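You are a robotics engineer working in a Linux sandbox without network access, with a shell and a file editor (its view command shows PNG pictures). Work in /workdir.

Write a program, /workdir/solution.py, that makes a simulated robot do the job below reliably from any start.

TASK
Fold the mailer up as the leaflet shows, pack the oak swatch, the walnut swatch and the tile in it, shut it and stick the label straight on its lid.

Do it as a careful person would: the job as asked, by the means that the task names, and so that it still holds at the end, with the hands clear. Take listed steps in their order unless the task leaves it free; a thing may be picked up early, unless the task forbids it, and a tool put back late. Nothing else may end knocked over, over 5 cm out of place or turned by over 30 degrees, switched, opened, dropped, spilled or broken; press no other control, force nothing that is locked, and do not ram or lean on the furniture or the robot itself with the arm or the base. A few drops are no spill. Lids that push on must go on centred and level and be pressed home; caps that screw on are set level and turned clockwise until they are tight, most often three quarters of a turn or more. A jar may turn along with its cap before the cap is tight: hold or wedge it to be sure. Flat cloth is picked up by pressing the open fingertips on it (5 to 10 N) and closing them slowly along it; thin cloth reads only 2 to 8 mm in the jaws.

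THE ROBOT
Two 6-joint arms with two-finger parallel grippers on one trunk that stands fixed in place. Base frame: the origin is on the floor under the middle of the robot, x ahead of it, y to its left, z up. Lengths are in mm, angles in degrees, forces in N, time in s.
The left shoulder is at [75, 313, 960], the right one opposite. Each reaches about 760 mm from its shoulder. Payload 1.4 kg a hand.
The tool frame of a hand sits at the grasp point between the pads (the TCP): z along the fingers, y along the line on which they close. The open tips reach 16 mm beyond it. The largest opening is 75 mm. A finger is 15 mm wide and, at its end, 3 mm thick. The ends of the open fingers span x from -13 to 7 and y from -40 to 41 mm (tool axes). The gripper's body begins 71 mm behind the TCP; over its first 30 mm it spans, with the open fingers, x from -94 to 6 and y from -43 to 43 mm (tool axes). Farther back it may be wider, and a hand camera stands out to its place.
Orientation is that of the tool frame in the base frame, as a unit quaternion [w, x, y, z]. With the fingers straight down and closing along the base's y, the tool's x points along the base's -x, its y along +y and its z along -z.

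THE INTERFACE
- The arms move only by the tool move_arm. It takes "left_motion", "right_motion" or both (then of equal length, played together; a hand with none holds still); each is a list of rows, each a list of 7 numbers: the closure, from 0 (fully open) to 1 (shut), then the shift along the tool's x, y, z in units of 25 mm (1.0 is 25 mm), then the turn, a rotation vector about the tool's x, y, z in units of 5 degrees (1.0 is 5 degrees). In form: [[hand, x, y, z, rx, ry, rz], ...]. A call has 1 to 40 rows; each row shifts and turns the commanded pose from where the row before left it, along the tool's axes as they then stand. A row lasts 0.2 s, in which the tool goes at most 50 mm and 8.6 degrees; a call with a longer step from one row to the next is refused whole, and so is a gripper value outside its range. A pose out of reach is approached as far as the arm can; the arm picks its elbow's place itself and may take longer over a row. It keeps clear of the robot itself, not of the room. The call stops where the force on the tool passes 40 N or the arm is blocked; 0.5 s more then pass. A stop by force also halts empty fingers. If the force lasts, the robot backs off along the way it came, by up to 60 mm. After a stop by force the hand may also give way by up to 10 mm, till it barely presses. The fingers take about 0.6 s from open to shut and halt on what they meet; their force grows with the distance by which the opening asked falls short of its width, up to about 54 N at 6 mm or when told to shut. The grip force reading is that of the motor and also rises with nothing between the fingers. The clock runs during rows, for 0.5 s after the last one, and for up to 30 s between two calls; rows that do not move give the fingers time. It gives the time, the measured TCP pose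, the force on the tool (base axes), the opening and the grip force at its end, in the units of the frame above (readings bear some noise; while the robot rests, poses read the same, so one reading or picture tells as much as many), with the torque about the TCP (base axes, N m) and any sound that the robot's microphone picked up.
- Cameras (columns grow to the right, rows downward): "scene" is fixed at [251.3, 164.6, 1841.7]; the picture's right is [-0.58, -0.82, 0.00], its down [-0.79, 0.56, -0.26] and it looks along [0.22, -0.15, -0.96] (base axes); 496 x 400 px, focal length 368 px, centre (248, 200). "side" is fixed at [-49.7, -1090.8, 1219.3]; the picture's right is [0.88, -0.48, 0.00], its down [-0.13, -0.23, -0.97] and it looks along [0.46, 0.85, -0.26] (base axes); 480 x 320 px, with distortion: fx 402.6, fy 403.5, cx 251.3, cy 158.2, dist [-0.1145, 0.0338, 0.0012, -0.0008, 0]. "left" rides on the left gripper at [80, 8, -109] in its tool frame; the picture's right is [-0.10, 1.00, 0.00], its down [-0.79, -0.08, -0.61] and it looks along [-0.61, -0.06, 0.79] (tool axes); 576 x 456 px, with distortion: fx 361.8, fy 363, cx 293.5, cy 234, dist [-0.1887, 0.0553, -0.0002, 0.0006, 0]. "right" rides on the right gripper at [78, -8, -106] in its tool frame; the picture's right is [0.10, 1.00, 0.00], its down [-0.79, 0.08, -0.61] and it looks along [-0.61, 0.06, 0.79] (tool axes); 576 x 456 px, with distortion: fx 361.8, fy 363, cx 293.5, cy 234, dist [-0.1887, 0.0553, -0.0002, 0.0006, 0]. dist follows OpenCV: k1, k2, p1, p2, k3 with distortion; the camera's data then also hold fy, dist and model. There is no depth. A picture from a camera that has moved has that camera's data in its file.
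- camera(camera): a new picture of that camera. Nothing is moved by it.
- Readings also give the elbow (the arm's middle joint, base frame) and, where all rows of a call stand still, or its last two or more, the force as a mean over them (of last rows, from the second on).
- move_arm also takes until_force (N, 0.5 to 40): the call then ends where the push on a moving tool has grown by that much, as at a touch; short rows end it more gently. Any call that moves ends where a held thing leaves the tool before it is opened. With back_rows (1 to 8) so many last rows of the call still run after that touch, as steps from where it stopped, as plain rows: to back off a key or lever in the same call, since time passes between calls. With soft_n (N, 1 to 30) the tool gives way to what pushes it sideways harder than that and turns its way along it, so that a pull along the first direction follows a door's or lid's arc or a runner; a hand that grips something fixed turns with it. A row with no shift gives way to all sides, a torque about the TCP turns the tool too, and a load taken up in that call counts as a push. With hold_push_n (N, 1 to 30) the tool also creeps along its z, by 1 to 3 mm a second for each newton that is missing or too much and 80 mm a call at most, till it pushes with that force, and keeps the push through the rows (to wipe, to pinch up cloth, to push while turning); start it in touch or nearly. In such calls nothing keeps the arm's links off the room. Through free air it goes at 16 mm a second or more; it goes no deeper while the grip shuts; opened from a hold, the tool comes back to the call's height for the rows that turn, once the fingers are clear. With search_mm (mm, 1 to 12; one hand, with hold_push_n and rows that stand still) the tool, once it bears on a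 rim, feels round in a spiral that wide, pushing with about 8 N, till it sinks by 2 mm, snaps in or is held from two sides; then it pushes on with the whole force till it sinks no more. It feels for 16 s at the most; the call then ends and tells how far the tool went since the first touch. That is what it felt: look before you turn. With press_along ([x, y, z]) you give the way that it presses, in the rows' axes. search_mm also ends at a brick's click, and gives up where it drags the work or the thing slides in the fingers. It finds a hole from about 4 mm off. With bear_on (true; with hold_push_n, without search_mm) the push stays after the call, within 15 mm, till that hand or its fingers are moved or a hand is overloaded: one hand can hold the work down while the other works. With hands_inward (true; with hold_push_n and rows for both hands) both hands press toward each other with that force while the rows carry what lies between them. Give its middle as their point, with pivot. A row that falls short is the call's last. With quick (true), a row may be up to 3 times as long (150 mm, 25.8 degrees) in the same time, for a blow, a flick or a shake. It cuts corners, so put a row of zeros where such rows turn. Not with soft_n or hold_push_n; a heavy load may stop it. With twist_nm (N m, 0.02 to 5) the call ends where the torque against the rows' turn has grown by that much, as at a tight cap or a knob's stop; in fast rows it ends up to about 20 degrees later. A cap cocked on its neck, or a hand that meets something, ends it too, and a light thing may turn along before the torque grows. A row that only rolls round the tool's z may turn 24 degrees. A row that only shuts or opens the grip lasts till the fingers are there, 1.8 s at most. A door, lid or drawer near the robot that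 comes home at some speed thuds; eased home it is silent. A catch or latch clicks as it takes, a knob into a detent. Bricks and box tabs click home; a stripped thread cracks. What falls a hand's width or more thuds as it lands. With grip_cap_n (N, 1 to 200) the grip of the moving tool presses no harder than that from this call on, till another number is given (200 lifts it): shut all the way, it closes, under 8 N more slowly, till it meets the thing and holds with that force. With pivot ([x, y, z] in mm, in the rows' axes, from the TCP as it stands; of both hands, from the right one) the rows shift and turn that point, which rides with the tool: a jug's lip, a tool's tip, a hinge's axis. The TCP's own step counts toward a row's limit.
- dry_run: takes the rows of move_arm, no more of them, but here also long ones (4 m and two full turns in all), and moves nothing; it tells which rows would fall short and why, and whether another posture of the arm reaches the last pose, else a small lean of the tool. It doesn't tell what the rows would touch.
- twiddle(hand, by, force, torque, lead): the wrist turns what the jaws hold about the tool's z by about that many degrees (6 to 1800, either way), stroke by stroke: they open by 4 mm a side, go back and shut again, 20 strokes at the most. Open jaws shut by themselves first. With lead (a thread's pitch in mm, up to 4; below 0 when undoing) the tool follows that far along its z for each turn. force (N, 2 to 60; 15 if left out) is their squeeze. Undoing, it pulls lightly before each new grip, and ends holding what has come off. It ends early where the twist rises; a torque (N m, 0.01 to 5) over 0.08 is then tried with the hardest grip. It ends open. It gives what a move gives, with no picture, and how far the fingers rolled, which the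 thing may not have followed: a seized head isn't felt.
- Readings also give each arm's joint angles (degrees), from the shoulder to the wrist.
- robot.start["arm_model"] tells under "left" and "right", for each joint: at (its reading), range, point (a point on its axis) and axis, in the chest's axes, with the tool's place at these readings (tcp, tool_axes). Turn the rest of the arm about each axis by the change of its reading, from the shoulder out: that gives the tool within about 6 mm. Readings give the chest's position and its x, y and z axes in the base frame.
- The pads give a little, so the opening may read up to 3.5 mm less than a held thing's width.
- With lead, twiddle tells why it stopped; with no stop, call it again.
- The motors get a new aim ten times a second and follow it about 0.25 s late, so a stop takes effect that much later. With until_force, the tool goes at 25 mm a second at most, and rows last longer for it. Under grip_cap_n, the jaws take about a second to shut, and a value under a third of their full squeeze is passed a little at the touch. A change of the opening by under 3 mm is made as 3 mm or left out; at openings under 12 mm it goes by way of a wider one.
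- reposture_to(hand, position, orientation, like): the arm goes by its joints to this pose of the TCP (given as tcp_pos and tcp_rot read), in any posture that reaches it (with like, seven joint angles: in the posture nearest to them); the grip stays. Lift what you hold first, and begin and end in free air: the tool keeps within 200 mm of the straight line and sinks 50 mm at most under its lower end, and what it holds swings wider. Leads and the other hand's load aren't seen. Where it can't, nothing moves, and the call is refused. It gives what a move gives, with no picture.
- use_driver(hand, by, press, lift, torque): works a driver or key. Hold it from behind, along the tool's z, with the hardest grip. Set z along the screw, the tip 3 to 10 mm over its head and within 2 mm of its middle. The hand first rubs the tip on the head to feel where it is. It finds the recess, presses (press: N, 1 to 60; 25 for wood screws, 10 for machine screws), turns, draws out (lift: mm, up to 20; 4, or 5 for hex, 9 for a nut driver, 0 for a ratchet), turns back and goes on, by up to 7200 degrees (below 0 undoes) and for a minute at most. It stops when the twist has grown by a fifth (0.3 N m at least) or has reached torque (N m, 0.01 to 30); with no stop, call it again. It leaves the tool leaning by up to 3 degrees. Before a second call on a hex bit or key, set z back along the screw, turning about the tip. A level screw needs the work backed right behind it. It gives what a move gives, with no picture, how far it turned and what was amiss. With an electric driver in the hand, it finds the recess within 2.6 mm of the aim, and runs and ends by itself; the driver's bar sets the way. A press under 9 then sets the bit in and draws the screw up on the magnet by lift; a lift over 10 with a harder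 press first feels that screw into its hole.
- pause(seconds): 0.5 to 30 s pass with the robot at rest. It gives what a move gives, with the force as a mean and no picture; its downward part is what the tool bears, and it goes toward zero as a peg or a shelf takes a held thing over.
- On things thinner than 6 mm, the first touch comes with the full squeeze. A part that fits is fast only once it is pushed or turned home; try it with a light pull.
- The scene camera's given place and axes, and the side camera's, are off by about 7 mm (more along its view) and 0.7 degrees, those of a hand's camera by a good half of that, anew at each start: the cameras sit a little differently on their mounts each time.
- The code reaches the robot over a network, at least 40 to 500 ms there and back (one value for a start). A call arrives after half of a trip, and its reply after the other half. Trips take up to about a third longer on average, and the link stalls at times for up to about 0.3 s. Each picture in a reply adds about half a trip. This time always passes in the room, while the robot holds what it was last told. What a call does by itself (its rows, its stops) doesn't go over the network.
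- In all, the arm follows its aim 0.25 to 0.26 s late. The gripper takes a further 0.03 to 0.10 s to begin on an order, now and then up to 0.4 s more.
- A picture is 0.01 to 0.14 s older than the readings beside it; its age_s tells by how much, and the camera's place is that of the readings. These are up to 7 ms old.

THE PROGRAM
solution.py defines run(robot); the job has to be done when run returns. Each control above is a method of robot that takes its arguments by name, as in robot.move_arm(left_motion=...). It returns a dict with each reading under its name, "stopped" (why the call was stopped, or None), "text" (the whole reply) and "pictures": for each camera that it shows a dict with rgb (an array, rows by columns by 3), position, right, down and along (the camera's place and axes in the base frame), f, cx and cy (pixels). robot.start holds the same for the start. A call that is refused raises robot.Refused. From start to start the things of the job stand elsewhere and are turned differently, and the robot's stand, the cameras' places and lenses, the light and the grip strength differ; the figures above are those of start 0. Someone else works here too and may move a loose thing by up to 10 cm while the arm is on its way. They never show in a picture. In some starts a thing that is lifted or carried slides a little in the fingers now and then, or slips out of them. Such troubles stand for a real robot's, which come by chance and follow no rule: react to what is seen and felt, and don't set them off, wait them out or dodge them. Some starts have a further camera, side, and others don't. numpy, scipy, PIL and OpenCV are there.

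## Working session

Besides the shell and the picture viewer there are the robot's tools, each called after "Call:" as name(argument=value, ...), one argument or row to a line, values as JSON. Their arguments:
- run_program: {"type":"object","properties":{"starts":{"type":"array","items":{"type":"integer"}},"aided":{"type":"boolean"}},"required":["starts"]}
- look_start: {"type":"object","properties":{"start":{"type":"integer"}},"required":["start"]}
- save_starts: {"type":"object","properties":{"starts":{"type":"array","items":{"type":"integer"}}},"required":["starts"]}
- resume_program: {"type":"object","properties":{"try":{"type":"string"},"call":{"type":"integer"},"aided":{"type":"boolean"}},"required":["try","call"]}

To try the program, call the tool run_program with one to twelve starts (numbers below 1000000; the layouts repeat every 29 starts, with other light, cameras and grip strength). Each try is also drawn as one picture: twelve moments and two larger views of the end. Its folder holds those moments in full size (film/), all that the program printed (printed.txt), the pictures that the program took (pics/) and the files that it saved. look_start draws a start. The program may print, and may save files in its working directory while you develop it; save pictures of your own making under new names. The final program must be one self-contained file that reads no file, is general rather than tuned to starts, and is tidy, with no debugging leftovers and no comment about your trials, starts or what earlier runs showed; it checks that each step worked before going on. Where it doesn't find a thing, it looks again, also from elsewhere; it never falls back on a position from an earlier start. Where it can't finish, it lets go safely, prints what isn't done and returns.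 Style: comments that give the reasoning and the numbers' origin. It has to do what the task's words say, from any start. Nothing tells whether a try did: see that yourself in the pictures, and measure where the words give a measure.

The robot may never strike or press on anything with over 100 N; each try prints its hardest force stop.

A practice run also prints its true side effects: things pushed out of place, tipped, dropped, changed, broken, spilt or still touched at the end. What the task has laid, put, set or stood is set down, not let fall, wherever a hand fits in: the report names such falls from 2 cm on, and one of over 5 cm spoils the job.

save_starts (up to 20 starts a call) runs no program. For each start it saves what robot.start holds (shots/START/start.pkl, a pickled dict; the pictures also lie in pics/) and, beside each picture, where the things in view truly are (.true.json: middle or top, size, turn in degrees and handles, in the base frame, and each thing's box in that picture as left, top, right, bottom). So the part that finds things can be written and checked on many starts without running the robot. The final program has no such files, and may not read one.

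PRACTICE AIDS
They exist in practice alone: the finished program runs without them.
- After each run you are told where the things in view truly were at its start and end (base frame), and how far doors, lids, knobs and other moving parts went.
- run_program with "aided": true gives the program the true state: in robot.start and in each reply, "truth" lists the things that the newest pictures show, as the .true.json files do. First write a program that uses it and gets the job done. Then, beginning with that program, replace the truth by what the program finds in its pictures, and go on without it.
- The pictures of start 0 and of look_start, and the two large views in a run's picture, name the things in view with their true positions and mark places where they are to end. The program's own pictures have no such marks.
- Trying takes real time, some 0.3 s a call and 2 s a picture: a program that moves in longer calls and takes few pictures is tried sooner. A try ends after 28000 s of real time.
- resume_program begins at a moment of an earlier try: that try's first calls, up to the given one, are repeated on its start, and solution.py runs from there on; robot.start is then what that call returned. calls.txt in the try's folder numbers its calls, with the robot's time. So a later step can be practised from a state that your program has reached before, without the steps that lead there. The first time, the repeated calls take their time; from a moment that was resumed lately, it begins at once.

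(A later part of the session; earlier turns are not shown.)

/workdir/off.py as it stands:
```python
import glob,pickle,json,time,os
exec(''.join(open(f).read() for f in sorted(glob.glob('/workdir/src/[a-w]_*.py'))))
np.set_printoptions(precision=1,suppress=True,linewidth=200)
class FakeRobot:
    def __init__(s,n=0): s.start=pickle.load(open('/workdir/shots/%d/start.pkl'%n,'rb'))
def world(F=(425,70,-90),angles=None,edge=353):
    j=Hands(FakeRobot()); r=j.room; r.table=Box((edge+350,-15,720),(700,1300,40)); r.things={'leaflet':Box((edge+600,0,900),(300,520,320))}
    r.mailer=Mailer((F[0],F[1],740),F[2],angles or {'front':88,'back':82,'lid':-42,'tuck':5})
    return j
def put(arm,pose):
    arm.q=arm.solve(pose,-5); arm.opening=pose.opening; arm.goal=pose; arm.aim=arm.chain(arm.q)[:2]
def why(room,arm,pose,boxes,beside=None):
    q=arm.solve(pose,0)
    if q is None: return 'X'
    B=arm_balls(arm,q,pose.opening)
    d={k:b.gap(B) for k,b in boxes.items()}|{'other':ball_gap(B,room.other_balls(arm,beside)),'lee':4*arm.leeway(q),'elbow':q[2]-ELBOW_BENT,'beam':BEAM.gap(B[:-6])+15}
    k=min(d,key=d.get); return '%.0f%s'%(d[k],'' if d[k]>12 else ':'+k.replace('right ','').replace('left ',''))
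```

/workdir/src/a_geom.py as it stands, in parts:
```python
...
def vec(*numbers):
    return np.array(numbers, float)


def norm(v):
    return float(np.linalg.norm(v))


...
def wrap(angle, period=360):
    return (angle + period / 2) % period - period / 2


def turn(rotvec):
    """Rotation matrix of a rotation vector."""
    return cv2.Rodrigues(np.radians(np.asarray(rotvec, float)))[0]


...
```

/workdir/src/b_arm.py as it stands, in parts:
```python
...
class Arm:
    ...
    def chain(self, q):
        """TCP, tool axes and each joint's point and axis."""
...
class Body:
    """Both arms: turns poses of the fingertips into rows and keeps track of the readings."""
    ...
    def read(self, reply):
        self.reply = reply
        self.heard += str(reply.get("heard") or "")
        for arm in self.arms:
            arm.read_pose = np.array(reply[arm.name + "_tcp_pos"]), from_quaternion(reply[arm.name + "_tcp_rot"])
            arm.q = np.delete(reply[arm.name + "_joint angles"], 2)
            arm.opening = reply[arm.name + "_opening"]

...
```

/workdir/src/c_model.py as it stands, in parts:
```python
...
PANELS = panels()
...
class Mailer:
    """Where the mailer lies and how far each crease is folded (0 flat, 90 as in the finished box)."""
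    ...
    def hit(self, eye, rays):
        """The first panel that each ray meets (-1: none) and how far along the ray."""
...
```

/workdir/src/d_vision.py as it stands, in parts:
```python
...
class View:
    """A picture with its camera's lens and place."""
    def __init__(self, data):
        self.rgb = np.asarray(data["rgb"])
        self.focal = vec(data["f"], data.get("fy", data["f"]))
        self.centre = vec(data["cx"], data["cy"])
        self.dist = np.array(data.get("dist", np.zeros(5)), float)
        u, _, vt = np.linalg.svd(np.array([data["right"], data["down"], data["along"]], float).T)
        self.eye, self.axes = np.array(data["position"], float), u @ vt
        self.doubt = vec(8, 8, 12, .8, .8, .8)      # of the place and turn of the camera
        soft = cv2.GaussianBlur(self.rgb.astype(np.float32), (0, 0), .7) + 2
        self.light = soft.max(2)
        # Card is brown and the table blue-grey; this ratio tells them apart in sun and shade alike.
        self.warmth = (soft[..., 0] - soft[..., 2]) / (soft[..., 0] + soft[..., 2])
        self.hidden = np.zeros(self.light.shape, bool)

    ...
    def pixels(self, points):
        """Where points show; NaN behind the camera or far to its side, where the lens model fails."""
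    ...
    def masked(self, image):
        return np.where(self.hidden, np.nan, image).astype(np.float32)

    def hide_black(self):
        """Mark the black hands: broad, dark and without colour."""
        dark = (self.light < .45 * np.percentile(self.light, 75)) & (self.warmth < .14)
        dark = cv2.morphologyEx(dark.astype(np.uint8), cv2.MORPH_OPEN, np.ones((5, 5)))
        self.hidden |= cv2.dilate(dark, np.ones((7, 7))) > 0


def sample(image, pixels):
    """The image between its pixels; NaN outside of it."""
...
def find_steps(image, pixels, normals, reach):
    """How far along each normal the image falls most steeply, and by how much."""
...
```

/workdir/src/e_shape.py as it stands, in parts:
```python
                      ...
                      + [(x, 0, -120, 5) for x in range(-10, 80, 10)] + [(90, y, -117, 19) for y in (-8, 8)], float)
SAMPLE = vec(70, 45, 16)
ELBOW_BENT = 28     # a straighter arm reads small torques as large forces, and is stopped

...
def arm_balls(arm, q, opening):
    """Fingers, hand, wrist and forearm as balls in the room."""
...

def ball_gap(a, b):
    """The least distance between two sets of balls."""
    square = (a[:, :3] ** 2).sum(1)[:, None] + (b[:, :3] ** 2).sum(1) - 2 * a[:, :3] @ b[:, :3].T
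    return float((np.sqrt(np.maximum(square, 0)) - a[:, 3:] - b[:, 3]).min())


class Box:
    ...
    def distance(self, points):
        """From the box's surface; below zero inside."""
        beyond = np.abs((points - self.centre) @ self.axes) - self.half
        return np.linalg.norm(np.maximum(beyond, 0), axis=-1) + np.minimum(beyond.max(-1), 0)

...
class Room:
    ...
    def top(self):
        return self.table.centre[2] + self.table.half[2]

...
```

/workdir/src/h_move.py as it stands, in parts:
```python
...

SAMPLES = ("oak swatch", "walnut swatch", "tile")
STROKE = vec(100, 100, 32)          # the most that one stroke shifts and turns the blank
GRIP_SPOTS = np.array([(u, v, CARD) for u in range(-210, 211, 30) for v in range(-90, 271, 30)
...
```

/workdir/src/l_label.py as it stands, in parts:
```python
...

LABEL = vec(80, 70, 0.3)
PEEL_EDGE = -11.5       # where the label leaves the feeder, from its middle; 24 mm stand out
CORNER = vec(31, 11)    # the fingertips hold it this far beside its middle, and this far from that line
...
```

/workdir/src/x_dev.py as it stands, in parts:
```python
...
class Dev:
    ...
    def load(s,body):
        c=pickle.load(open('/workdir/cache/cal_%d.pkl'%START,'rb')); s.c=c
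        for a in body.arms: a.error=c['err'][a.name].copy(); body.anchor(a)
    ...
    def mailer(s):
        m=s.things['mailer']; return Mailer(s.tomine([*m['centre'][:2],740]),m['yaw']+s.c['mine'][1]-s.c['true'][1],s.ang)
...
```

View /tmp/m.png

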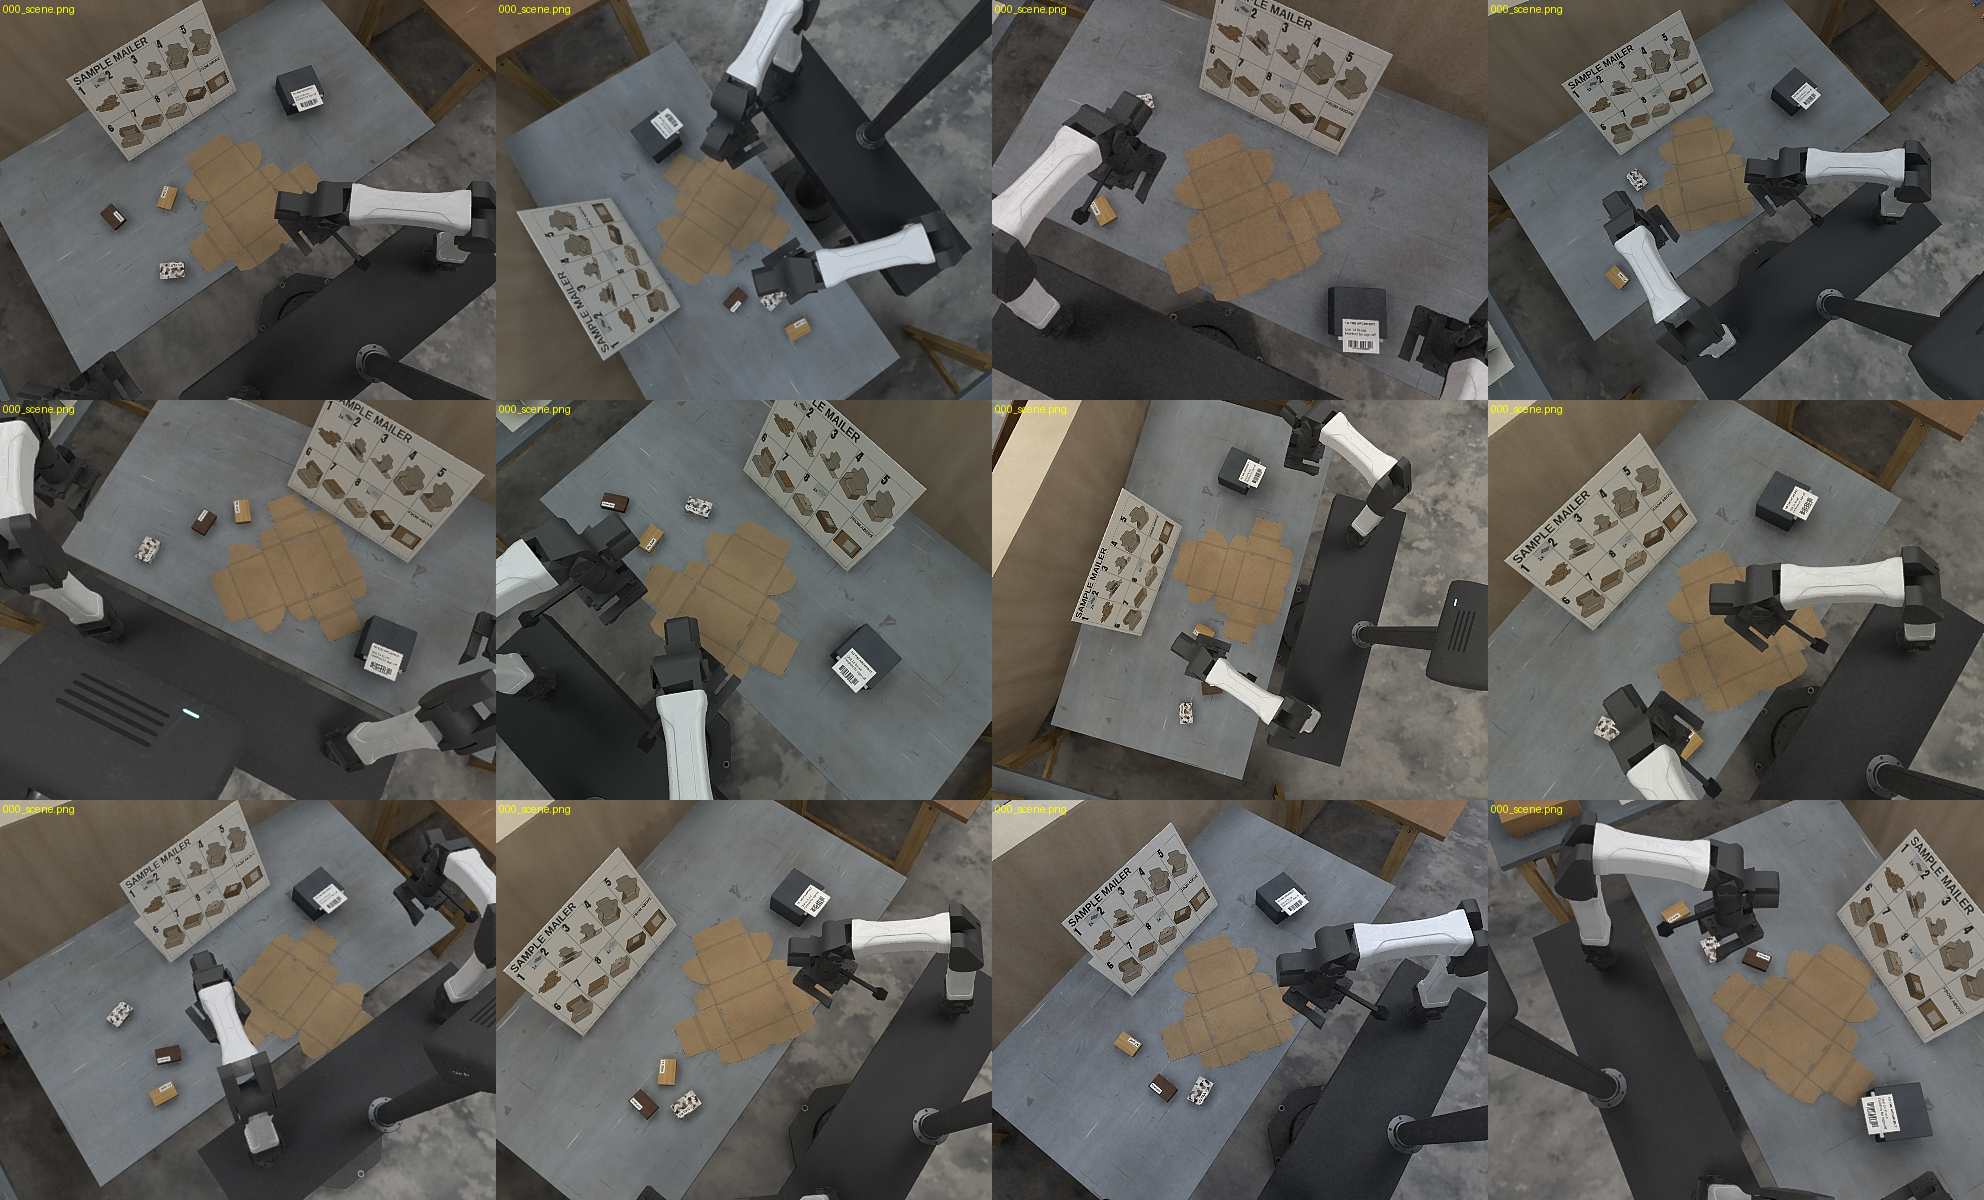

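```bash
cd /workdir && ls runs/061_start0 runs/061_start0/pics | head -40 | tr '\n' ' '; tail -3 runs/061_start0/calls.txt | cut -c1-200
cat > t.py <<'E'
from off import *
T=[]
for n in (0,1,2,4,6,11,17,24):
    s=FakeRobot(n).start; v=View(s['pictures']['scene'])
    x,y=np.meshgrid(np.arange(1100,50,-4.),np.arange(800,-800,-4.),indexing='ij')
    px=v.pixels(np.stack([x,y,x*0+740],-1))
    rgb=np.nan_to_num(sample(v.rgb.astype(np.float32),px)); w=sample(v.warmth,px)
    t=np.nanpercentile(w[(x>380)&(x<640)&(abs(y)<560)],30)
    g=np.nan_to_num(np.clip((w-t)*1200+60,0,255))
    T.append(np.hstack([rgb[...,::-1],cv2.applyColorMap(g.astype(np.uint8),cv2.COLORMAP_TURBO)]))
    print(n,round(t,3))
cv2.imwrite('/tmp/m.png',np.vstack([np.hstack(T[i:i+2]) for i in range(0,8,2)]))
E
python3 t.py
```

```text
runs/061_start0: calls.txt film film.png log.txt pics printed.txt shots.pkl solution.py st state_held.pkl  runs/061_start0/pics: 619_right.json 619_right.png 625_right.json 625_right.png 627_right.json 627_right.png 633_right.json 633_right.png 637_left.json 637_left.png 638_right.json 638_right.png 676_left.json 676_left.png 678_scene.json 678_scene.png 679_right.json 679_right.png 603 1099.6 s move_arm
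604 1099.7 s camera
605 1099.8 s camera
0 -0.025
1 -0.065
2 -0.01
4 -0.016
6 0.0
11 -0.022
17 -0.021
24 -0.046[ WARN:0@1.334] global loadsave.cpp:1063 imwrite_ Unsupported depth image for selected encoder is fallbacked to CV_8U.
```

View /tmp/m.png

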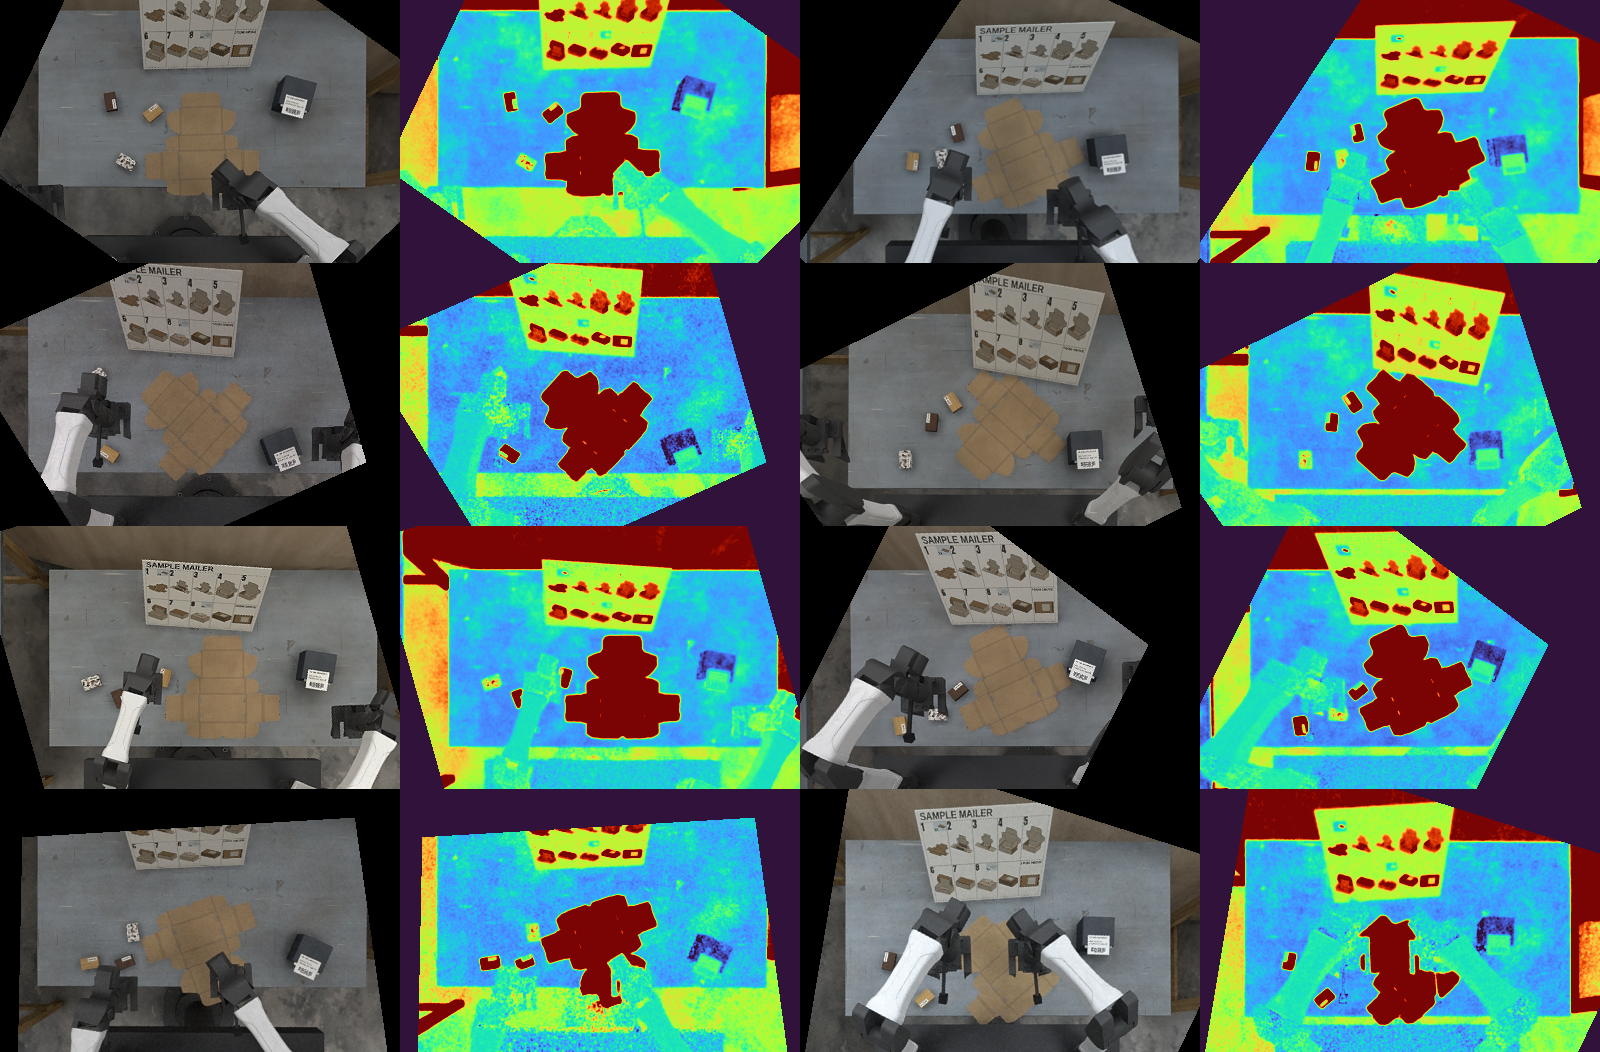

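```bash
cd /workdir && cat > t.py <<'E'
from off import *
S={}; C=[]
for n in range(49):
    s=FakeRobot(n).start; v=View(s['pictures']['scene']); T={t['name']:t for t in json.load(open('shots/%d/pics/000_scene.true.json'%n))['things']}
    x,y=np.meshgrid(np.arange(380,640,4.),np.arange(-560,560,4.),indexing='ij')
    px=v.pixels(np.stack([x,y,x*0+740],-1)); rgb=sample(v.rgb.astype(np.float32),px); w=sample(v.warmth,px); L=sample(v.light,px)
    ok=(w<np.nanpercentile(w,45))&(L>.6*np.nanmedian(L)); tab=np.median(rgb[ok],0); tw=np.median(w[ok])
    for k in SAMPLES+('label','mailer'):
        t=T.get(k)
        if not t or 'box' not in t: continue
        R=turn(Z*t['yaw']); h=np.array(t['size'])/2
        a,b=np.meshgrid(np.linspace(-.6,.6,12),np.linspace(-.6,.6,8))
        P=t['centre']+np.stack([a*h[0],b*h[1],a*0+h[2]],-1)@R.T; p=v.pixels(P)
        c=sample(v.rgb.astype(np.float32),p).reshape(-1,3)
        S.setdefault(k,[]).append([np.nanmedian(sample(v.warmth,p))-tw,np.nanmedian(c.mean(1))/tab.mean(),np.nanpercentile(c.mean(1),85)/tab.mean(),*(np.nanmedian(c,0)/tab)])
        if n<8 and k!='mailer':
            a,b=np.meshgrid(np.arange(-60,60,1.),np.arange(-60,60,1.)); P=t['centre']+np.stack([a,-b,a*0+h[2]],-1)@R.T
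            C.append((k,np.nan_to_num(sample(v.rgb.astype(np.float32),v.pixels(P)))[...,::-1]))
    S.setdefault('table',[]).append([tw,*tab])
np.set_printoptions(precision=2)
for k,a in S.items(): print(k,len(a)); print(np.percentile(a,[3,20,50,80,97],axis=0))
rows=[np.hstack(([c for kk,c in C if kk==k]+[np.zeros((120,120,3))]*8)[:8]) for k in SAMPLES+('label',)]
cv2.imwrite('/tmp/m.png',np.vstack(rows).astype(np.uint8))
E
python3 t.py
```

```text
oak swatch 45
[[0.07 0.95 1.01 1.12 0.99 0.62]
 [0.2  1.   1.06 1.29 1.03 0.67]
 [0.3  1.03 1.21 1.36 1.06 0.71]
 [0.34 1.09 1.41 1.43 1.13 0.8 ]
 [0.35 1.16 1.67 1.51 1.19 0.88]]
walnut swatch 45
[[0.04 0.45 0.5  0.49 0.44 0.37]
 [0.07 0.5  0.57 0.64 0.48 0.39]
 [0.2  0.53 1.14 0.69 0.51 0.42]
 [0.25 0.67 1.62 0.75 0.66 0.63]
 [0.26 0.92 1.81 0.94 0.92 0.9 ]]
tile 47
[[0.02 0.41 0.69 0.42 0.41 0.39]
 [0.05 0.99 1.58 1.04 0.99 0.95]
 [0.06 1.31 1.64 1.38 1.3  1.22]
 [0.07 1.38 1.7  1.47 1.38 1.3 ]
 [0.08 1.47 1.79 1.57 1.46 1.39]]
label 49
[[0.03 1.44 1.73 1.49 1.45 1.4 ]
 [0.03 1.6  1.81 1.67 1.61 1.55]
 [0.04 1.7  1.86 1.77 1.71 1.65]
 [0.04 1.8  1.95 1.88 1.8  1.73]
 [0.05 1.91 2.09 1.98 1.9  1.85]]
mailer 49
[[0.05 0.49 0.87 0.52 0.48 0.46]
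 [0.24 0.88 0.93 1.1  0.89 0.66]
 [0.25 0.93 0.97 1.17 0.95 0.69]
 [0.26 0.96 0.99 1.21 0.97 0.72]
 [0.26 1.   1.03 1.26 1.02 0.75]]
table 49
[[ -0.08  94.72  99.25 101.99]
 [ -0.06 103.6  109.19 110.98]
 [ -0.04 111.68 118.   120.69]
 [ -0.01 124.68 129.91 134.9 ]
 [  0.02 137.03 142.65 146.07]]
```

View /tmp/m.png

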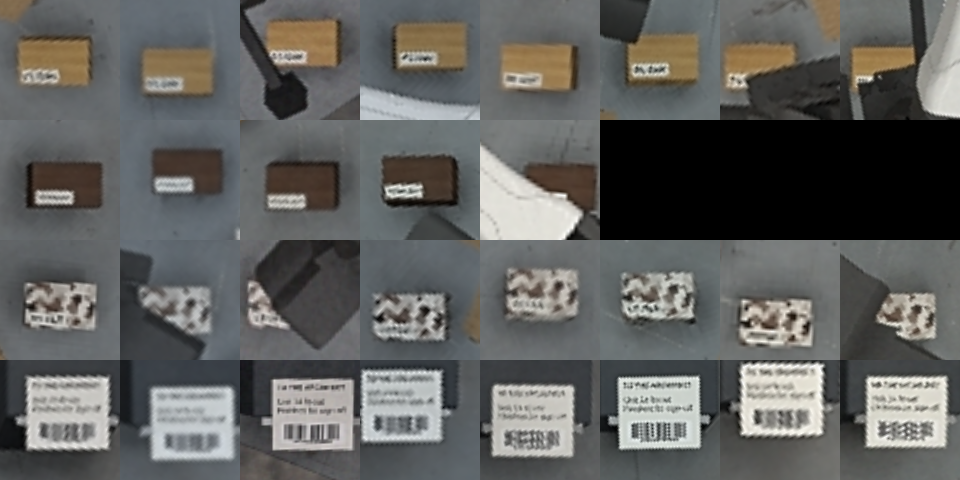

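```bash
cd /workdir && cat > t.py <<'E'
from off import *
C={}
for n in range(49):
  for cam in('left','right'):
    s=FakeRobot(n).start; im=s['pictures'][cam]['rgb']; T={t['name']:t for t in json.load(open('shots/%d/pics/000_%s.true.json'%(n,cam)))['things']}
    for k in SAMPLES+('label',):
        t=T.get(k)
        if not t or 'box' not in t: continue
        l,u,r,d=t['box']; cx,cy=(l+r)//2,(u+d)//2
        if 70<cx<500 and 60<cy<390 and r-l>45: C.setdefault(k,[]).append(cv2.getRectSubPix(np.ascontiguousarray(im[...,::-1]),(160,160),(cx,cy)))
rows=[np.hstack((c+[np.zeros((160,160,3),np.uint8)]*8)[:8]) for c in C.values()]
cv2.imwrite('/tmp/m.png',np.vstack(rows).astype(np.uint8))
E
python3 t.py
```

```text
(no output)
```

View /tmp/m.png

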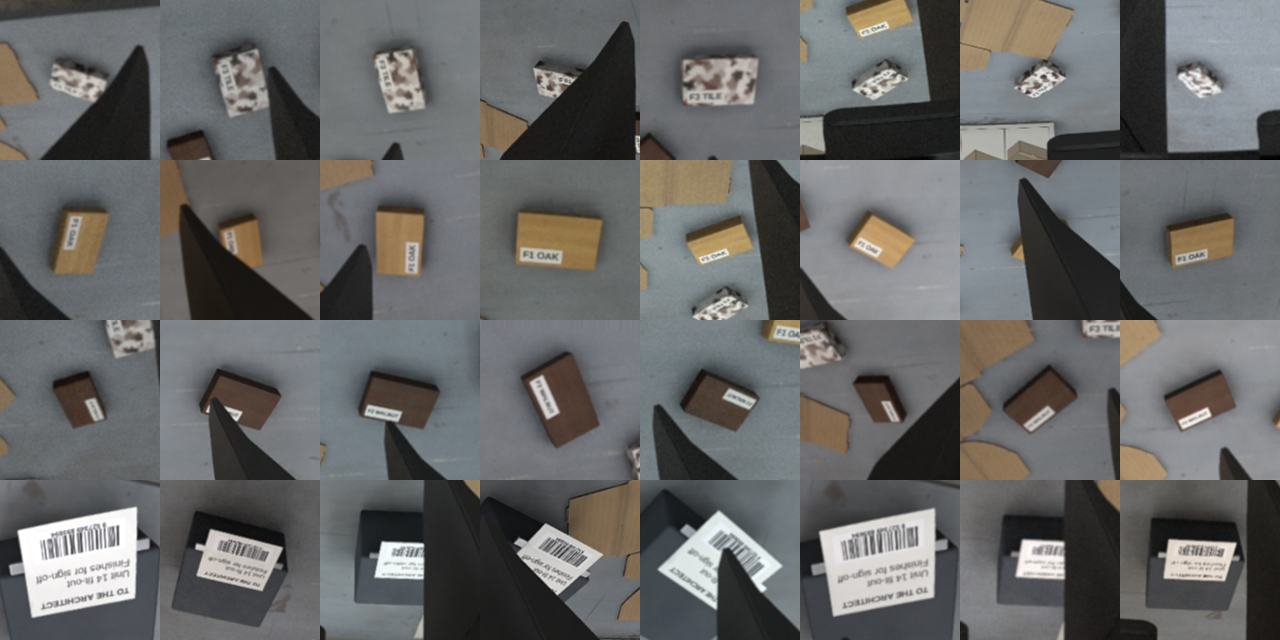

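```bash
cd /workdir && python3 - <<'E'
import re
p='src/d_vision.py'; s=open(p).read()
s=s.replace('''        self.light = soft.max(2)
''','''        self.light, self.grey = soft.max(2), soft.mean(2)
''')
s=s.replace('''    def hide_black(self):''','''    def hide(self, balls, margin):
        """Mark what these balls cover."""
        mask, far = self.hidden.astype(np.uint8), (balls[:, :3] - self.eye) @ self.axes[:, 2]
        for pixel, radius in zip(self.pixels(balls[:, :3]), (balls[:, 3] + margin) * self.focal[0] / far):
            if np.isfinite(pixel).all():
                cv2.circle(mask, np.round(pixel).astype(int).tolist(), int(radius) + 1, 1, -1)
        self.hidden = mask > 0

    def hide_black(self):''')
open(p,'w').write(s)
p='src/e_shape.py'; s=open(p).read()
s=s.replace('''def ball_gap(a, b):''','''def whole_arm(arm):
    """The arm as it stands, as balls, with its upper arm."""
    shoulder, elbow = arm.chain(arm.q)[2][1:3]
    return np.vstack([arm_balls(arm, arm.q, arm.opening),
                      [[*(shoulder + (elbow - shoulder) * t), 48] for t in np.linspace(0, 1, 8)]])


def ball_gap(a, b):''')
s=s.replace('''SAMPLE = vec(70, 45, 16)
''','')
open(p,'w').write(s)
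p='src/h_move.py'; s=open(p).read()
s=s.replace('''SAMPLES = ("oak swatch", "walnut swatch", "tile")
''','')
open(p,'w').write(s)
p='src/l_label.py'; s=open(p).read()
s=s.replace('''LABEL = vec(80, 70, 0.3)
''','')
open(p,'w').write(s)
E
cat > src/f_find.py <<'E'

# ---------------------------------------------------------------- finding things

SAMPLES = ("oak swatch", "walnut swatch", "tile")
SAMPLE, LABEL, FEEDER, TABLE = vec(70, 45, 16), vec(80, 70, .3), vec(120, 118, 76), vec(700, 1300, 40)
FEEDER_BEHIND = 48      # its middle from the label's, toward the label's top line
TABLE_TOP = 740.0       # to begin with; the hand cameras measure it


def ramp(x, zero, one):
    return np.clip((x - zero) / (one - zero), 0, 1)


def rectangle(size, centre=(0, 0)):
    return np.array([(-1, -1), (1, -1), (1, 1), (-1, 1)]) * size[:2] / 2 + centre


class Ground:
    """A picture laid out on a level plane, with its colours taken relative to the bare table's."""

    def __init__(self, view, centre, half, cell):
        x, y = (middle + np.arange(-reach, reach + cell / 2, cell) for middle, reach in zip(centre, half))
        self.points = np.stack([*np.meshgrid(x, y, indexing="ij"), np.full((len(x), len(y)), centre[2])], -1)
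        self.view, self.cell, self.pixels = view, cell, view.pixels(self.points)
        self.warm = sample(view.masked(view.warmth), self.pixels) - view.table_warmth
        self.bright = sample(view.masked(view.grey), self.pixels) / view.table_grey

    def template(self, outlines, yaw):
        reach = int(max(np.linalg.norm(outline, axis=1).max() for outline in outlines) / self.cell) + 8
        mask = np.zeros((2 * reach + 1,) * 2, np.uint8)
        for outline in outlines:
            cells = outline @ turn(Z * yaw)[1::-1, :2].T / self.cell + reach
            cv2.fillPoly(mask, [np.round(cells * 16).astype(np.int32)], 1, shift=4)
        return mask

    def match(self, likeness, outlines, yaws, around=4):
        """Where the shape is most like the thing, and the cells around it least: score (1 at best), place, yaw."""
        signed, best = np.nan_to_num(likeness - .5).astype(np.float32), (-np.inf, None, None)
        for yaw in yaws:
            inside = self.template(outlines, yaw)
            ring = cv2.dilate(inside, cv2.getStructuringElement(cv2.MORPH_ELLIPSE, (2 * around + 1,) * 2)) - inside
            score = cv2.filter2D(signed, -1, inside / inside.sum() - ring / ring.sum(), borderType=cv2.BORDER_CONSTANT)
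            if score.max() > best[0]:
                best = float(score.max()), self.points[np.unravel_index(score.argmax(), score.shape)], float(yaw)
        return best


def take_table_colour(view, z):
    """The table fills most of the ground before the robot, and is the bluest broad thing on it."""
    x, y = np.meshgrid(np.arange(370, 680, 6.), np.arange(-560, 560, 6.))
    pixels = view.pixels(np.stack([x, y, np.full_like(x, z)], -1))
    warmth, grey = sample(view.masked(view.warmth), pixels), sample(view.masked(view.grey), pixels)
    lit = grey > .6 * np.nanpercentile(np.r_[grey.ravel(), 0], 75)
    if lit.sum() < 30:
        warmth, grey, lit = view.warmth, view.grey, ~view.hidden
    bare = lit & (warmth < np.percentile(warmth[lit], 10) + .06)
    view.table_warmth, view.table_grey = np.median(warmth[bare]), np.median(grey[bare])


def whole_table(view, z, cell):
    return Ground(view, vec(560, 0, z), (460, 800), cell)


def find_table(view, z):
    """It stands square to the robot."""
    ground = whole_table(view, z, 4)
    bare = ramp(ground.warm, .06, .02) * ramp(ground.bright, .5, .7)
    score, place, _ = ground.match(bare, [rectangle(TABLE)], [0], 7)
    return Box(place - Z * TABLE[2] / 2, TABLE) if score > .15 else None


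def find_blank(view, z):
    ground = whole_table(view, z, 5)
    outlines = [np.array(panel[3]) for panel in PANELS.values()]
    score, place, yaw = ground.match(ramp(ground.warm, .08, .18), outlines, range(0, 360, 3), 6)
    return Mailer(place, yaw) if score > .55 else None


def find_leaflet(view, table, mailer):
    """A box round the broad patch of paper that stands on the table's far half."""
    ground = whole_table(view, mailer.origin[2], 4)
    card = mailer.hit(view.eye, (ground.points - view.eye).reshape(-1, 3))[0].reshape(ground.warm.shape) >= 0
    paper = (ground.warm > .045) & (table.distance(ground.points - Z * 20) < -19)
    paper &= cv2.dilate(card.astype(np.uint8), np.ones((5, 5))) == 0
    paper = cv2.morphologyEx(paper.astype(np.uint8), cv2.MORPH_OPEN, np.ones((17, 17)))
    count, labels, stats, _ = cv2.connectedComponentsWithStats(paper)
    if count < 2:
        return None
    points = ground.points[labels == 1 + stats[1:, cv2.CC_STAT_AREA].argmax()]
    centre, size, yaw = cv2.minAreaRect(points[:, :2].astype(np.float32))
    return Box((*centre, mailer.origin[2] + 160), (*np.add(size, 16), 320), turn(Z * yaw))


def sample_likeness(warm, bright, name):
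    """How much each place looks like that sample's top. The woods carry a white sticker."""
    white = ramp(bright, 1.1, 1.35) * ramp(warm, .22, .14)
    oak = ramp(warm, .12, .22) * ramp(bright, .62, .8)
    walnut = ramp(warm, .09, .17) * ramp(bright, .8, .66) * ramp(bright, .24, .34)
    if name == "tile":
        return np.maximum(white, .5 * ramp(warm, .04, .07) * ramp(warm, .22, .14) * ramp(bright, .4, .6))
    return np.maximum(oak if name == "oak swatch" else walnut, .45 * white)


def find_sample(ground, name, free):
    """free marks the cells where it may lie."""
    likeness = np.where(free, sample_likeness(ground.warm, ground.bright, name), 0)
    score, place, yaw = ground.match(likeness, [rectangle(SAMPLE)], range(0, 180, 5), int(10 / ground.cell))
    return Box(place - Z * SAMPLE[2] / 2, SAMPLE, turn(Z * yaw)), score


def find_label(ground):
    """White, with the dark feeder behind its top line."""
    white = cv2.morphologyEx(np.nan_to_num(ramp(ground.bright, 1.15, 1.4) * ramp(ground.warm, .16, .1)),
                             cv2.MORPH_CLOSE, np.ones((int(12 / ground.cell),) * 2))
    score, place, yaw = ground.match(white, [rectangle(LABEL)], range(0, 180, 3), int(10 / ground.cell))

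    def feeder_dark(box):
        on_feeder = Box(box.centre + box.axes @ (0, 68, 0), (90, 50, 2), box.axes).distance(ground.points) < 0
        return np.nan_to_num(ramp(ground.bright[on_feeder], .8, .6), nan=.3).sum()

    return max((Box(place, LABEL, turn(Z * (yaw + quarter))) for quarter in range(0, 360, 90)), key=feeder_dark), score


def fit_top(view, image, box, reaches):
    """Shift and turn a box till its top's rim lies where the image falls; None if much of it is not seen."""
    corners = rectangle(2 * box.half)
    own = np.array([(*(a + (b - a) * t), box.half[2]) for a, b in zip(corners, np.roll(corners, -1, 0))
                    for t in np.linspace(.1, .9, 12)])
    along = np.repeat([X, Y, -X, -Y], 12, 0)

    def moved(x):
        return Box(box.centre + (x[0], x[1], 0), 2 * box.half, turn(Z * x[2]) @ box.axes)

    def rim(x, offset=0):
        return view.pixels(moved(x).centre + (own + offset) @ moved(x).axes.T)

    change = np.zeros(3)
    for reach in reaches:
        pixels = rim(change)
        normals = (rim(change, along) - pixels)[:, ::-1] * (1, -1)
        normals *= np.sign(((rim(change, np.cross(along, Z)) - pixels) * normals).sum(1, keepdims=True))
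        normals /= np.linalg.norm(normals, axis=1, keepdims=True)
        offsets, falls = find_steps(image, pixels, normals, reach)
        good = np.nan_to_num(falls) > .3
        if np.sum(good.reshape(4, -1).sum(1) >= 4) < 3:
            return None
        found = pixels + offsets[:, None] * normals
        change = least_squares(lambda x: np.nan_to_num(((rim(x) - found) * normals).sum(1)[good]), change,
                               loss="cauchy", f_scale=reach / 4).x
    return moved(change)
E
cat > t.py <<'E'
from off import *
import sys
for n in range(49):
    r=FakeRobot(n); b=Body(r); v=View(r.start['pictures']['scene']); T={t['name']:t for t in json.load(open('shots/%d/pics/000_scene.true.json'%n))['things']}
    for a in b.arms: v.hide(whole_arm(a),20)
    t0=time.time(); take_table_colour(v,740); tb=find_table(v,740); M=find_blank(v,740)
    if M is None or tb is None: print(n,'none',M,tb); continue
    m=T['mailer']; off=M.origin[:2]-m['centre'][:2]
    lf=find_leaflet(v,tb,M)
    out='%2d e%.0f y%.0f M%s %.0f L%s'%(n,tb.centre[0]-350,tb.centre[1],np.round(off),wrap(M.yaw-m['yaw']),None if lf is None else (np.round(lf.centre[:2]-tb.centre[:2]),np.round(2*lf.half[:2]),round(lf.yaw)))
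    g=whole_table(v,756,3); free=(tb.distance(g.points-Z*36)<-10)&(M.hit(v.eye,(g.points-v.eye).reshape(-1,3))[0].reshape(g.warm.shape)<0)&(lf.distance(g.points)>0 if lf else True)
    g2=whole_table(v,815,3); lb,sc=find_label(g2); t=T['label']; out+=' lab %.2f %.0f %.0f'%(sc,norm(lb.centre[:2]-off-t['centre'][:2]),wrap(lb.yaw-t['yaw']))
    free&=np.linalg.norm((g.points-lb.centre)[...,:2],axis=-1)>110
    for k in SAMPLES:
        bx,sc=find_sample(g,k,free); t=T.get(k)
        out+=' | %.2f '%sc+('%.0f %.0f'%(norm(bx.centre[:2]-off-t['centre'][:2]),wrap(bx.yaw-t['yaw'],180)) if t else '-')
    print(re.sub(r'\.(?=[] ])|array|\s(?=\s)','',out))
print(time.time()-t0)
E
sed -i 's/^import glob,pickle,json,time,os/import glob,pickle,json,time,os,re,sys/' off.py; python3 t.py
```

```text
 0 e346 y-8 M[ 7 -7] 1 L(([228., 4]), ([496., 208]), 90) lab 0.89 2 0 | 0.79 5 -4 | 0.72 3 -5 | 0.69 4 -1
 1 e242 y-64 M[ 1 -16] 2 L(([230., -80]), ([212., 496]), 0) lab 0.88 5 -1 | 0.75 9 -4 | 0.67 8 1 | 0.29 92 74
 2 e258 y40 M[ 15 -12] 0 L(([228., 48]), ([480., 216]), 90) lab 0.87 8 -3 | 0.34 3 4 | 0.34 512 22 | 0.34 363 -38
 3 e302 y20 M[10 13] 2 L(([232., 18]), ([476., 208]), 90) lab 0.89 12 91 | 0.78 3 -4 | 0.31 441 87 | 0.47 2 1
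 4 e194 y-44 M[2 6] 0 L(([204., -82]), ([492., 264]), 90) lab 0.90 6 -1 | 0.77 1 -4 | 0.77 5 0 | 0.71 0 2
 5 e290 y104 M[ 9 -2] 2 L(([246., 88]), ([472., 180]), 90) lab 0.91 4 2 | 0.51 8 5 | 0.61 8 0 | 0.71 10 1
 6 e218 y-48 M[22 -3] 0 L(([224., 34]), ([484., 224]), 90) lab 0.88 1 87 | 0.37 890 16 | 0.37 1085 -22 | 0.67 7 -5
7 none None <off.Box object at 0x7f0642cf9bb0>
 8 e234 y32 M[ -8 -21] -1 L(([216., -78]), ([484., 240]), 90) lab 0.93 8 89 | 0.78 9 -3 | 0.67 9 4 | 0.69 8 -4
 9 e342 y-8 M[-3 -3] 0 L(([232., 76]), ([488., 208]), 90) lab 0.94 8 91 | 0.79 2 -4 | 0.73 1 -2 | 0.69 3 2
10 e302 y-124 M[ 10 -21] 1 L(([228., -68]), ([512., 216]), 90) lab 0.92 6 88 | 0.78 4 -2 | 0.73 3 -7 | 0.68 5 -2
11 e218 y-52 M[23 -2] -1 L(([236., 62]), ([484., 200]), 90) lab 0.90 2 -1 | 0.34 591 -9 | 0.42 6 0 | 0.34 611 -89
12 e294 y68 M[ 2 20] -1 L(([236., 10]), ([468., 200]), 90) lab 0.42 817 -131 | 0.71 0 0 | 0.76 1 3 | 0.36 868 42
13 e302 y-4 M[-27 0] -2 L(([230., 112]), ([472., 212]), 90) lab 0.92 6 0 | 0.34 8 -7 | 0.58 9 2 | 0.73 10 3
14 e290 y32 M[ 0 -17] -1 L(([222., 30]), ([484., 228]), 90) lab 0.88 8 2 | 0.76 5 -2 | 0.70 1 -5 | 0.69 0 -1
15 e246 y-20 M[ 4 -10] -2 L(([226., -10]), ([516., 220]), 90) lab 0.87 7 -2 | 0.77 6 1 | 0.70 4 -7 | 0.69 6 3
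16 none None <off.Box object at 0x7f0642d4f9b0>
17 e302 y0 M[15 -7] -1 L(([217., 44]), ([176., 488]), 3) lab 0.89 4 3 | 0.69 6 -5 | 0.51 4 -7 | 0.73 6 -2
18 none None <off.Box object at 0x7f06287bb0b0>
19 e346 y-80 M[-2 20] 1 L(([212., 144]), ([528., 240]), 90) lab 0.92 7 -2 | 0.77 5 -2 | 0.67 5 0 | 0.73 4 -3
20 e302 y-56 M[14 -6] 1 L(([ 234., -134]), ([492., 204]), 90) lab 0.90 4 2 | 0.79 7 -3 | 0.70 6 2 | 0.73 4 -1
21 e290 y-12 M[ 0 -6] -1 L(([228., -22]), ([492., 216]), 90) lab 0.89 3 88 | 0.79 4 0 | 0.72 3 5 | 0.69 5 2
22 none None <off.Box object at 0x7f0642cf8470>
23 e226 y-56 M[-13 -6] 2 L(([212., -38]), ([508., 248]), 90) lab 0.26 794 93 | 0.76 4 -2 | 0.72 4 2 | 0.56 4 0
24 none None <off.Box object at 0x7f06287ba7b0>
25 e246 y48 M[ 2 -1] 1 L(([232., -34]), ([476., 208]), 90) lab 0.91 5 0 | 0.82 4 0 | 0.72 5 -1 | 0.74 1 -1
26 none None <off.Box object at 0x7f06287ba2d0>
27 none None <off.Box object at 0x7f0642cf8470>
28 none None <off.Box object at 0x7f0642d4f5f0>
29 e342 y-16 M[ -3 -12] 1 L(([228., 16]), ([504., 216]), 90) lab 0.90 4 0 | 0.79 4 1 | 0.79 2 0 | 0.26 316 -61
30 e246 y-68 M[ 1 -11] 2 L(([232., -58]), ([468., 208]), 90) lab 0.81 5 -1 | 0.81 5 1 | 0.72 6 1 | 0.70 3 -1
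31 e246 y44 M[ 0 -2] 0 L(([228., 4]), ([504., 216]), 90) lab 0.84 4 0 | 0.78 1 -1 | 0.74 1 2 | 0.72 3 2
32 e290 y8 M[0 9] -1 L(([228., 36]), ([480., 216]), 90) lab 0.94 6 91 | 0.59 9 1 | 0.28 454 17 | 0.69 5 1
33 e194 y-48 M[ 2 -4] 0 L(([206., -60]), ([472., 260]), 90) lab 0.60 10 2 | 0.56 8 1 | 0.26 377 5 | 0.26 214 -3
34 e354 y96 M[14 -7] -1 L(([210., 66]), ([492., 228]), 90) lab 0.90 4 -1 | 0.77 7 0 | 0.69 9 0 | 0.65 7 -4
35 none None <off.Box object at 0x7f0642c32810>
36 none None <off.Box object at 0x7f0642d4f230>
37 e246 y32 M[ 2 -11] -1 L(([216., -74]), ([484., 240]), 90) lab 0.95 4 89 | 0.77 1 2 | 0.35 545 24 | 0.72 3 -4
38 e354 y-20 M[12 -8] 0 L(([230., 128]), ([488., 188]), 90) lab 0.90 6 91 | 0.80 3 1 | 0.76 5 3 | 0.76 4 2
39 none None <off.Box object at 0x7f0642c9e090>
40 e182 y-48 M[-7 -2] -1 L(([192., 136]), ([240., 104]), 90) lab 0.87 2 -1 | 0.77 4 -4 | 0.72 1 0 | 0.56 3 -4
41 e290 y48 M[2 5] -1 L(([236., 16]), ([472., 200]), 90) lab 0.87 12 4 | 0.79 4 0 | 0.71 4 3 | 0.74 4 -3
42 none None <off.Box object at 0x7f0642d4f470>
43 e290 y20 M[ -5 -17] -1 L(([220., 16]), ([488., 232]), 90) lab 0.89 6 92 | 0.78 2 -2 | 0.71 4 -5 | 0.67 3 -1
44 none None <off.Box object at 0x7f06287bba10>
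45 e286 y100 M[-9 -6] -1 L(([234., -44]), ([480., 204]), 90) lab 0.89 14 -1 | 0.77 4 -3 | 0.32 446 -61 | 0.67 6 -5
46 e282 y4 M[-10 3] 2 L(([226., 32]), ([472., 220]), 90) lab 0.82 9 0 | 0.78 8 -5 | 0.26 920 68 | 0.26 904 -7
47 e286 y60 M[-8 8] 2 L(([230., 124]), ([504., 212]), 90) lab 0.86 9 2 | 0.47 2 1 | 0.66 1 -4 | 0.69 4 -2
48 e354 y-108 M[ 8 -5] 1 L(([210., 146]), ([524., 228]), 90) lab 0.88 6 -2 | 0.32 443 53 | 0.62 7 -15 | 0.72 6 -3
1.998795986175537
```

```bash
cd /workdir && grep -l "sight_blank\|calibrate" *.py runs/*/solution.py | tr '\n' ' '; ls -la cache; for r in runs/0{1,2,3}*; do grep -l "cal_%d" $r/solution.py >/dev/null && grep -q "pickle.dump(dict(err" $r/solution.py && echo $r; done; wc -l e1[0-8].py cal*.py p?.py
```

```text
solution.py runs/014_start0/solution.py runs/015_start0/solution.py runs/016_start0/solution.py runs/017_start0/solution.py runs/018_start0/solution.py runs/019_start0/solution.py runs/020_start0/solution.py runs/021_start0/solution.py runs/022_start0/solution.py runs/023_start0/solution.py runs/024_start0/solution.py runs/025_start0/solution.py runs/026_start0/solution.py runs/027_start0/solution.py runs/028_start0/solution.py runs/029_start0/solution.py runs/030_start0/solution.py runs/031_start0/solution.py runs/031_start14/solution.py runs/031_start22/solution.py runs/032_start0/solution.py runs/033_start14/solution.py runs/033_start22/solution.py runs/033_start29/solution.py runs/034_start0/solution.py runs/035_start0/solution.py runs/036_start0/solution.py runs/037_start0/solution.py runs/038_start0/solution.py runs/039_start0/solution.py runs/040_start0/solution.py runs/041_start0/solution.py runs/042_start0/solution.py runs/043_start0/solution.py runs/044_start0/solution.py runs/045_start0/solution.py runs/046_start0/solution.py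 runs/047_start0/solution.py runs/048_start0/solution.py runs/049_start0/solution.py runs/050_start0/solution.py runs/051_start0/solution.py runs/052_start0/solution.py runs/053_start0/solution.py runs/054_start0/solution.py runs/054_start14/solution.py runs/055_start0/solution.py runs/056_start0/solution.py runs/057_start0/solution.py runs/058_start0/solution.py runs/059_start0/solution.py runs/060_start0/solution.py runs/061_start0/solution.py total 24
drwxr-xr-x 2 agent agent 4096 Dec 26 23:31 .
drwxr-xr-x 9 agent agent 4096 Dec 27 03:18 ..
-rw-r--r-- 1 agent agent  735 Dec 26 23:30 cal_0.pkl
-rw-r--r-- 1 agent agent  735 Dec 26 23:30 cal_14.pkl
-rw-r--r-- 1 agent agent  735 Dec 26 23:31 cal_22.pkl
-rw-r--r-- 1 agent agent  735 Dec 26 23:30 cal_29.pkl
    7 e10.py
   25 e11.py
   19 e12.py
   18 e13.py
   23 e14.py
   18 e15.py
   19 e16.py
   12 e17.py
   21 e18.py
   69 cal.py
   47 cal2.py
   62 p1.py
   36 p2.py
  376 total
```

```bash
cd /workdir && ls -lat --time-style=full-iso e*.py cal*.py p?.py | awk '{print $7,$9}' | cut -c1-5,19- | tr '\n' ' '; ls -d runs/0[01]* | tr '\n' ' '; for r in runs/01[0-3]_start0 runs/00[6-9]_start0; do echo $r $(ls $r/pics | wc -l); done; cat e10.py e11.py | cut -c1-260
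```

```text
03:07 e31.py 03:03 e34.py 03:01 e33.py 03:00 e32.py 02:51 e30.py 02:49 e29.py 02:28 e28.py 02:06 e27.py 01:56 e26.py 01:50 e25.py 01:47 e24.py 01:18 e23.py 00:52 e22.py 00:40 e21.py 00:38 e20.py 00:34 e19.py 00:23 e18.py 00:14 e17.py 00:14 p2.py 00:11 e16.py 00:11 p1.py 00:06 e15.py 00:00 e14.py 23:58 e13.py 23:40 e12.py 23:37 e11.py 23:35 e10.py 23:32 e9.py 23:21 e8.py 23:19 cal2.py 23:19 cal.py 23:15 e7.py 23:11 e6.py 23:08 e5.py 23:02 e4.py 22:57 e3.py 22:55 e2.py 22:51 e1.py runs/003_start0 runs/004_start0 runs/005_start0 runs/006_start0 runs/007_start0 runs/008_start0 runs/009_start0 runs/010_start0 runs/011_start0 runs/012_start0 runs/012_start14 runs/012_start22 runs/012_start29 runs/013_start0 runs/014_start0 runs/015_start0 runs/016_start0 runs/017_start0 runs/018_start0 runs/019_start0 runs/010_start0 18
runs/011_start0 24
runs/012_start0 66
runs/013_start0 24
runs/006_start0 20
runs/007_start0 20
runs/008_start0 18
runs/009_start0 18
def run(robot):
    robot=Dev(robot); b=Body(robot); robot.load(b); M=robot.mailer(); L,R=b.arms
    b.swing({L:[home(L)],R:[home(R)]}); robot.snap(b,'scene')
    front(robot,b,M); unhold(b,L)
    robot.save(b,'front')
    robot.snap(b,'left')
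    wing(robot,b,robot.mailer())
def run(robot):
    robot=Dev(robot); b=Body(robot); robot.load(b); M=robot.mailer(); L,R=b.arms
    b.swing({L:[home(L)],R:[home(R)]}); robot.snap(b,'scene')
    hold(b,L,M,-55,0,0,15,70,8); robot.show(b,L,M,'hold')
    N=M.shifted(65,0,-2)
    b.move(L,N.pose((-55,0,CARD+7*sin(15)),0,15,0,70,(0,3,-8)),step=10); robot.show(b,L,N,'drag')
    unhold(b,L); robot.snap(b,'scene'); M=robot.mailer()
    hold(b,L,M,-50,15,0,20,60); robot.show(b,L,M,'hold'); robot.snap(b,'scene'); M=robot.mailer()
    robot.save(b,'on')
    for tilt,lean,push in ((0,12,4),(0,5,4),(0,0,4),(0,-6,4),(12,12,4),(30,12,4),(0,5,2),(0,5,7),(0,20,4)):
        op=45 if lean>10 else 75
        def f(v,z,pv=0,pz=0):
            P=M.pose((70,v,z),90,tilt,-lean,op,(0,pv,pz)); P=corner(P,7*np.sign(tilt),-op/2*np.sign(P.R[:,1]@M.axes[:,1])); return P
        if lean<5: continue
        if R.goal.p[2]>850: goto(b,R,f(-127,8))
        else: b.move(R,f(-135,25),f(-127,8))
        b.settle(R)
        b.move(R,f(-126,0),f(-126,0,0,-2),f(-112,0,0,-2),f(-119,0,push,-1),step=3)
        def z(): 
            d=M.own(R.at().p)-M.own(f(0,0).p); return 'F%.1f v%.1f z%.1f slip%.1f'%(robot.ang['front'],d[1],d[2],d[2]-62.5*sin(robot.ang['front']))
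        out=[z()]
        b.move(R,f(-118,12,push,1),step=4); out.append(z())
        for i in range(2): b.move(R,R.goal,rest=2); out.append(z())
        log(tilt,lean,push,' | '.join(out),robot.state())
        b.move(R,f(-118,3,push,0),f(-130,3),step=5)
```

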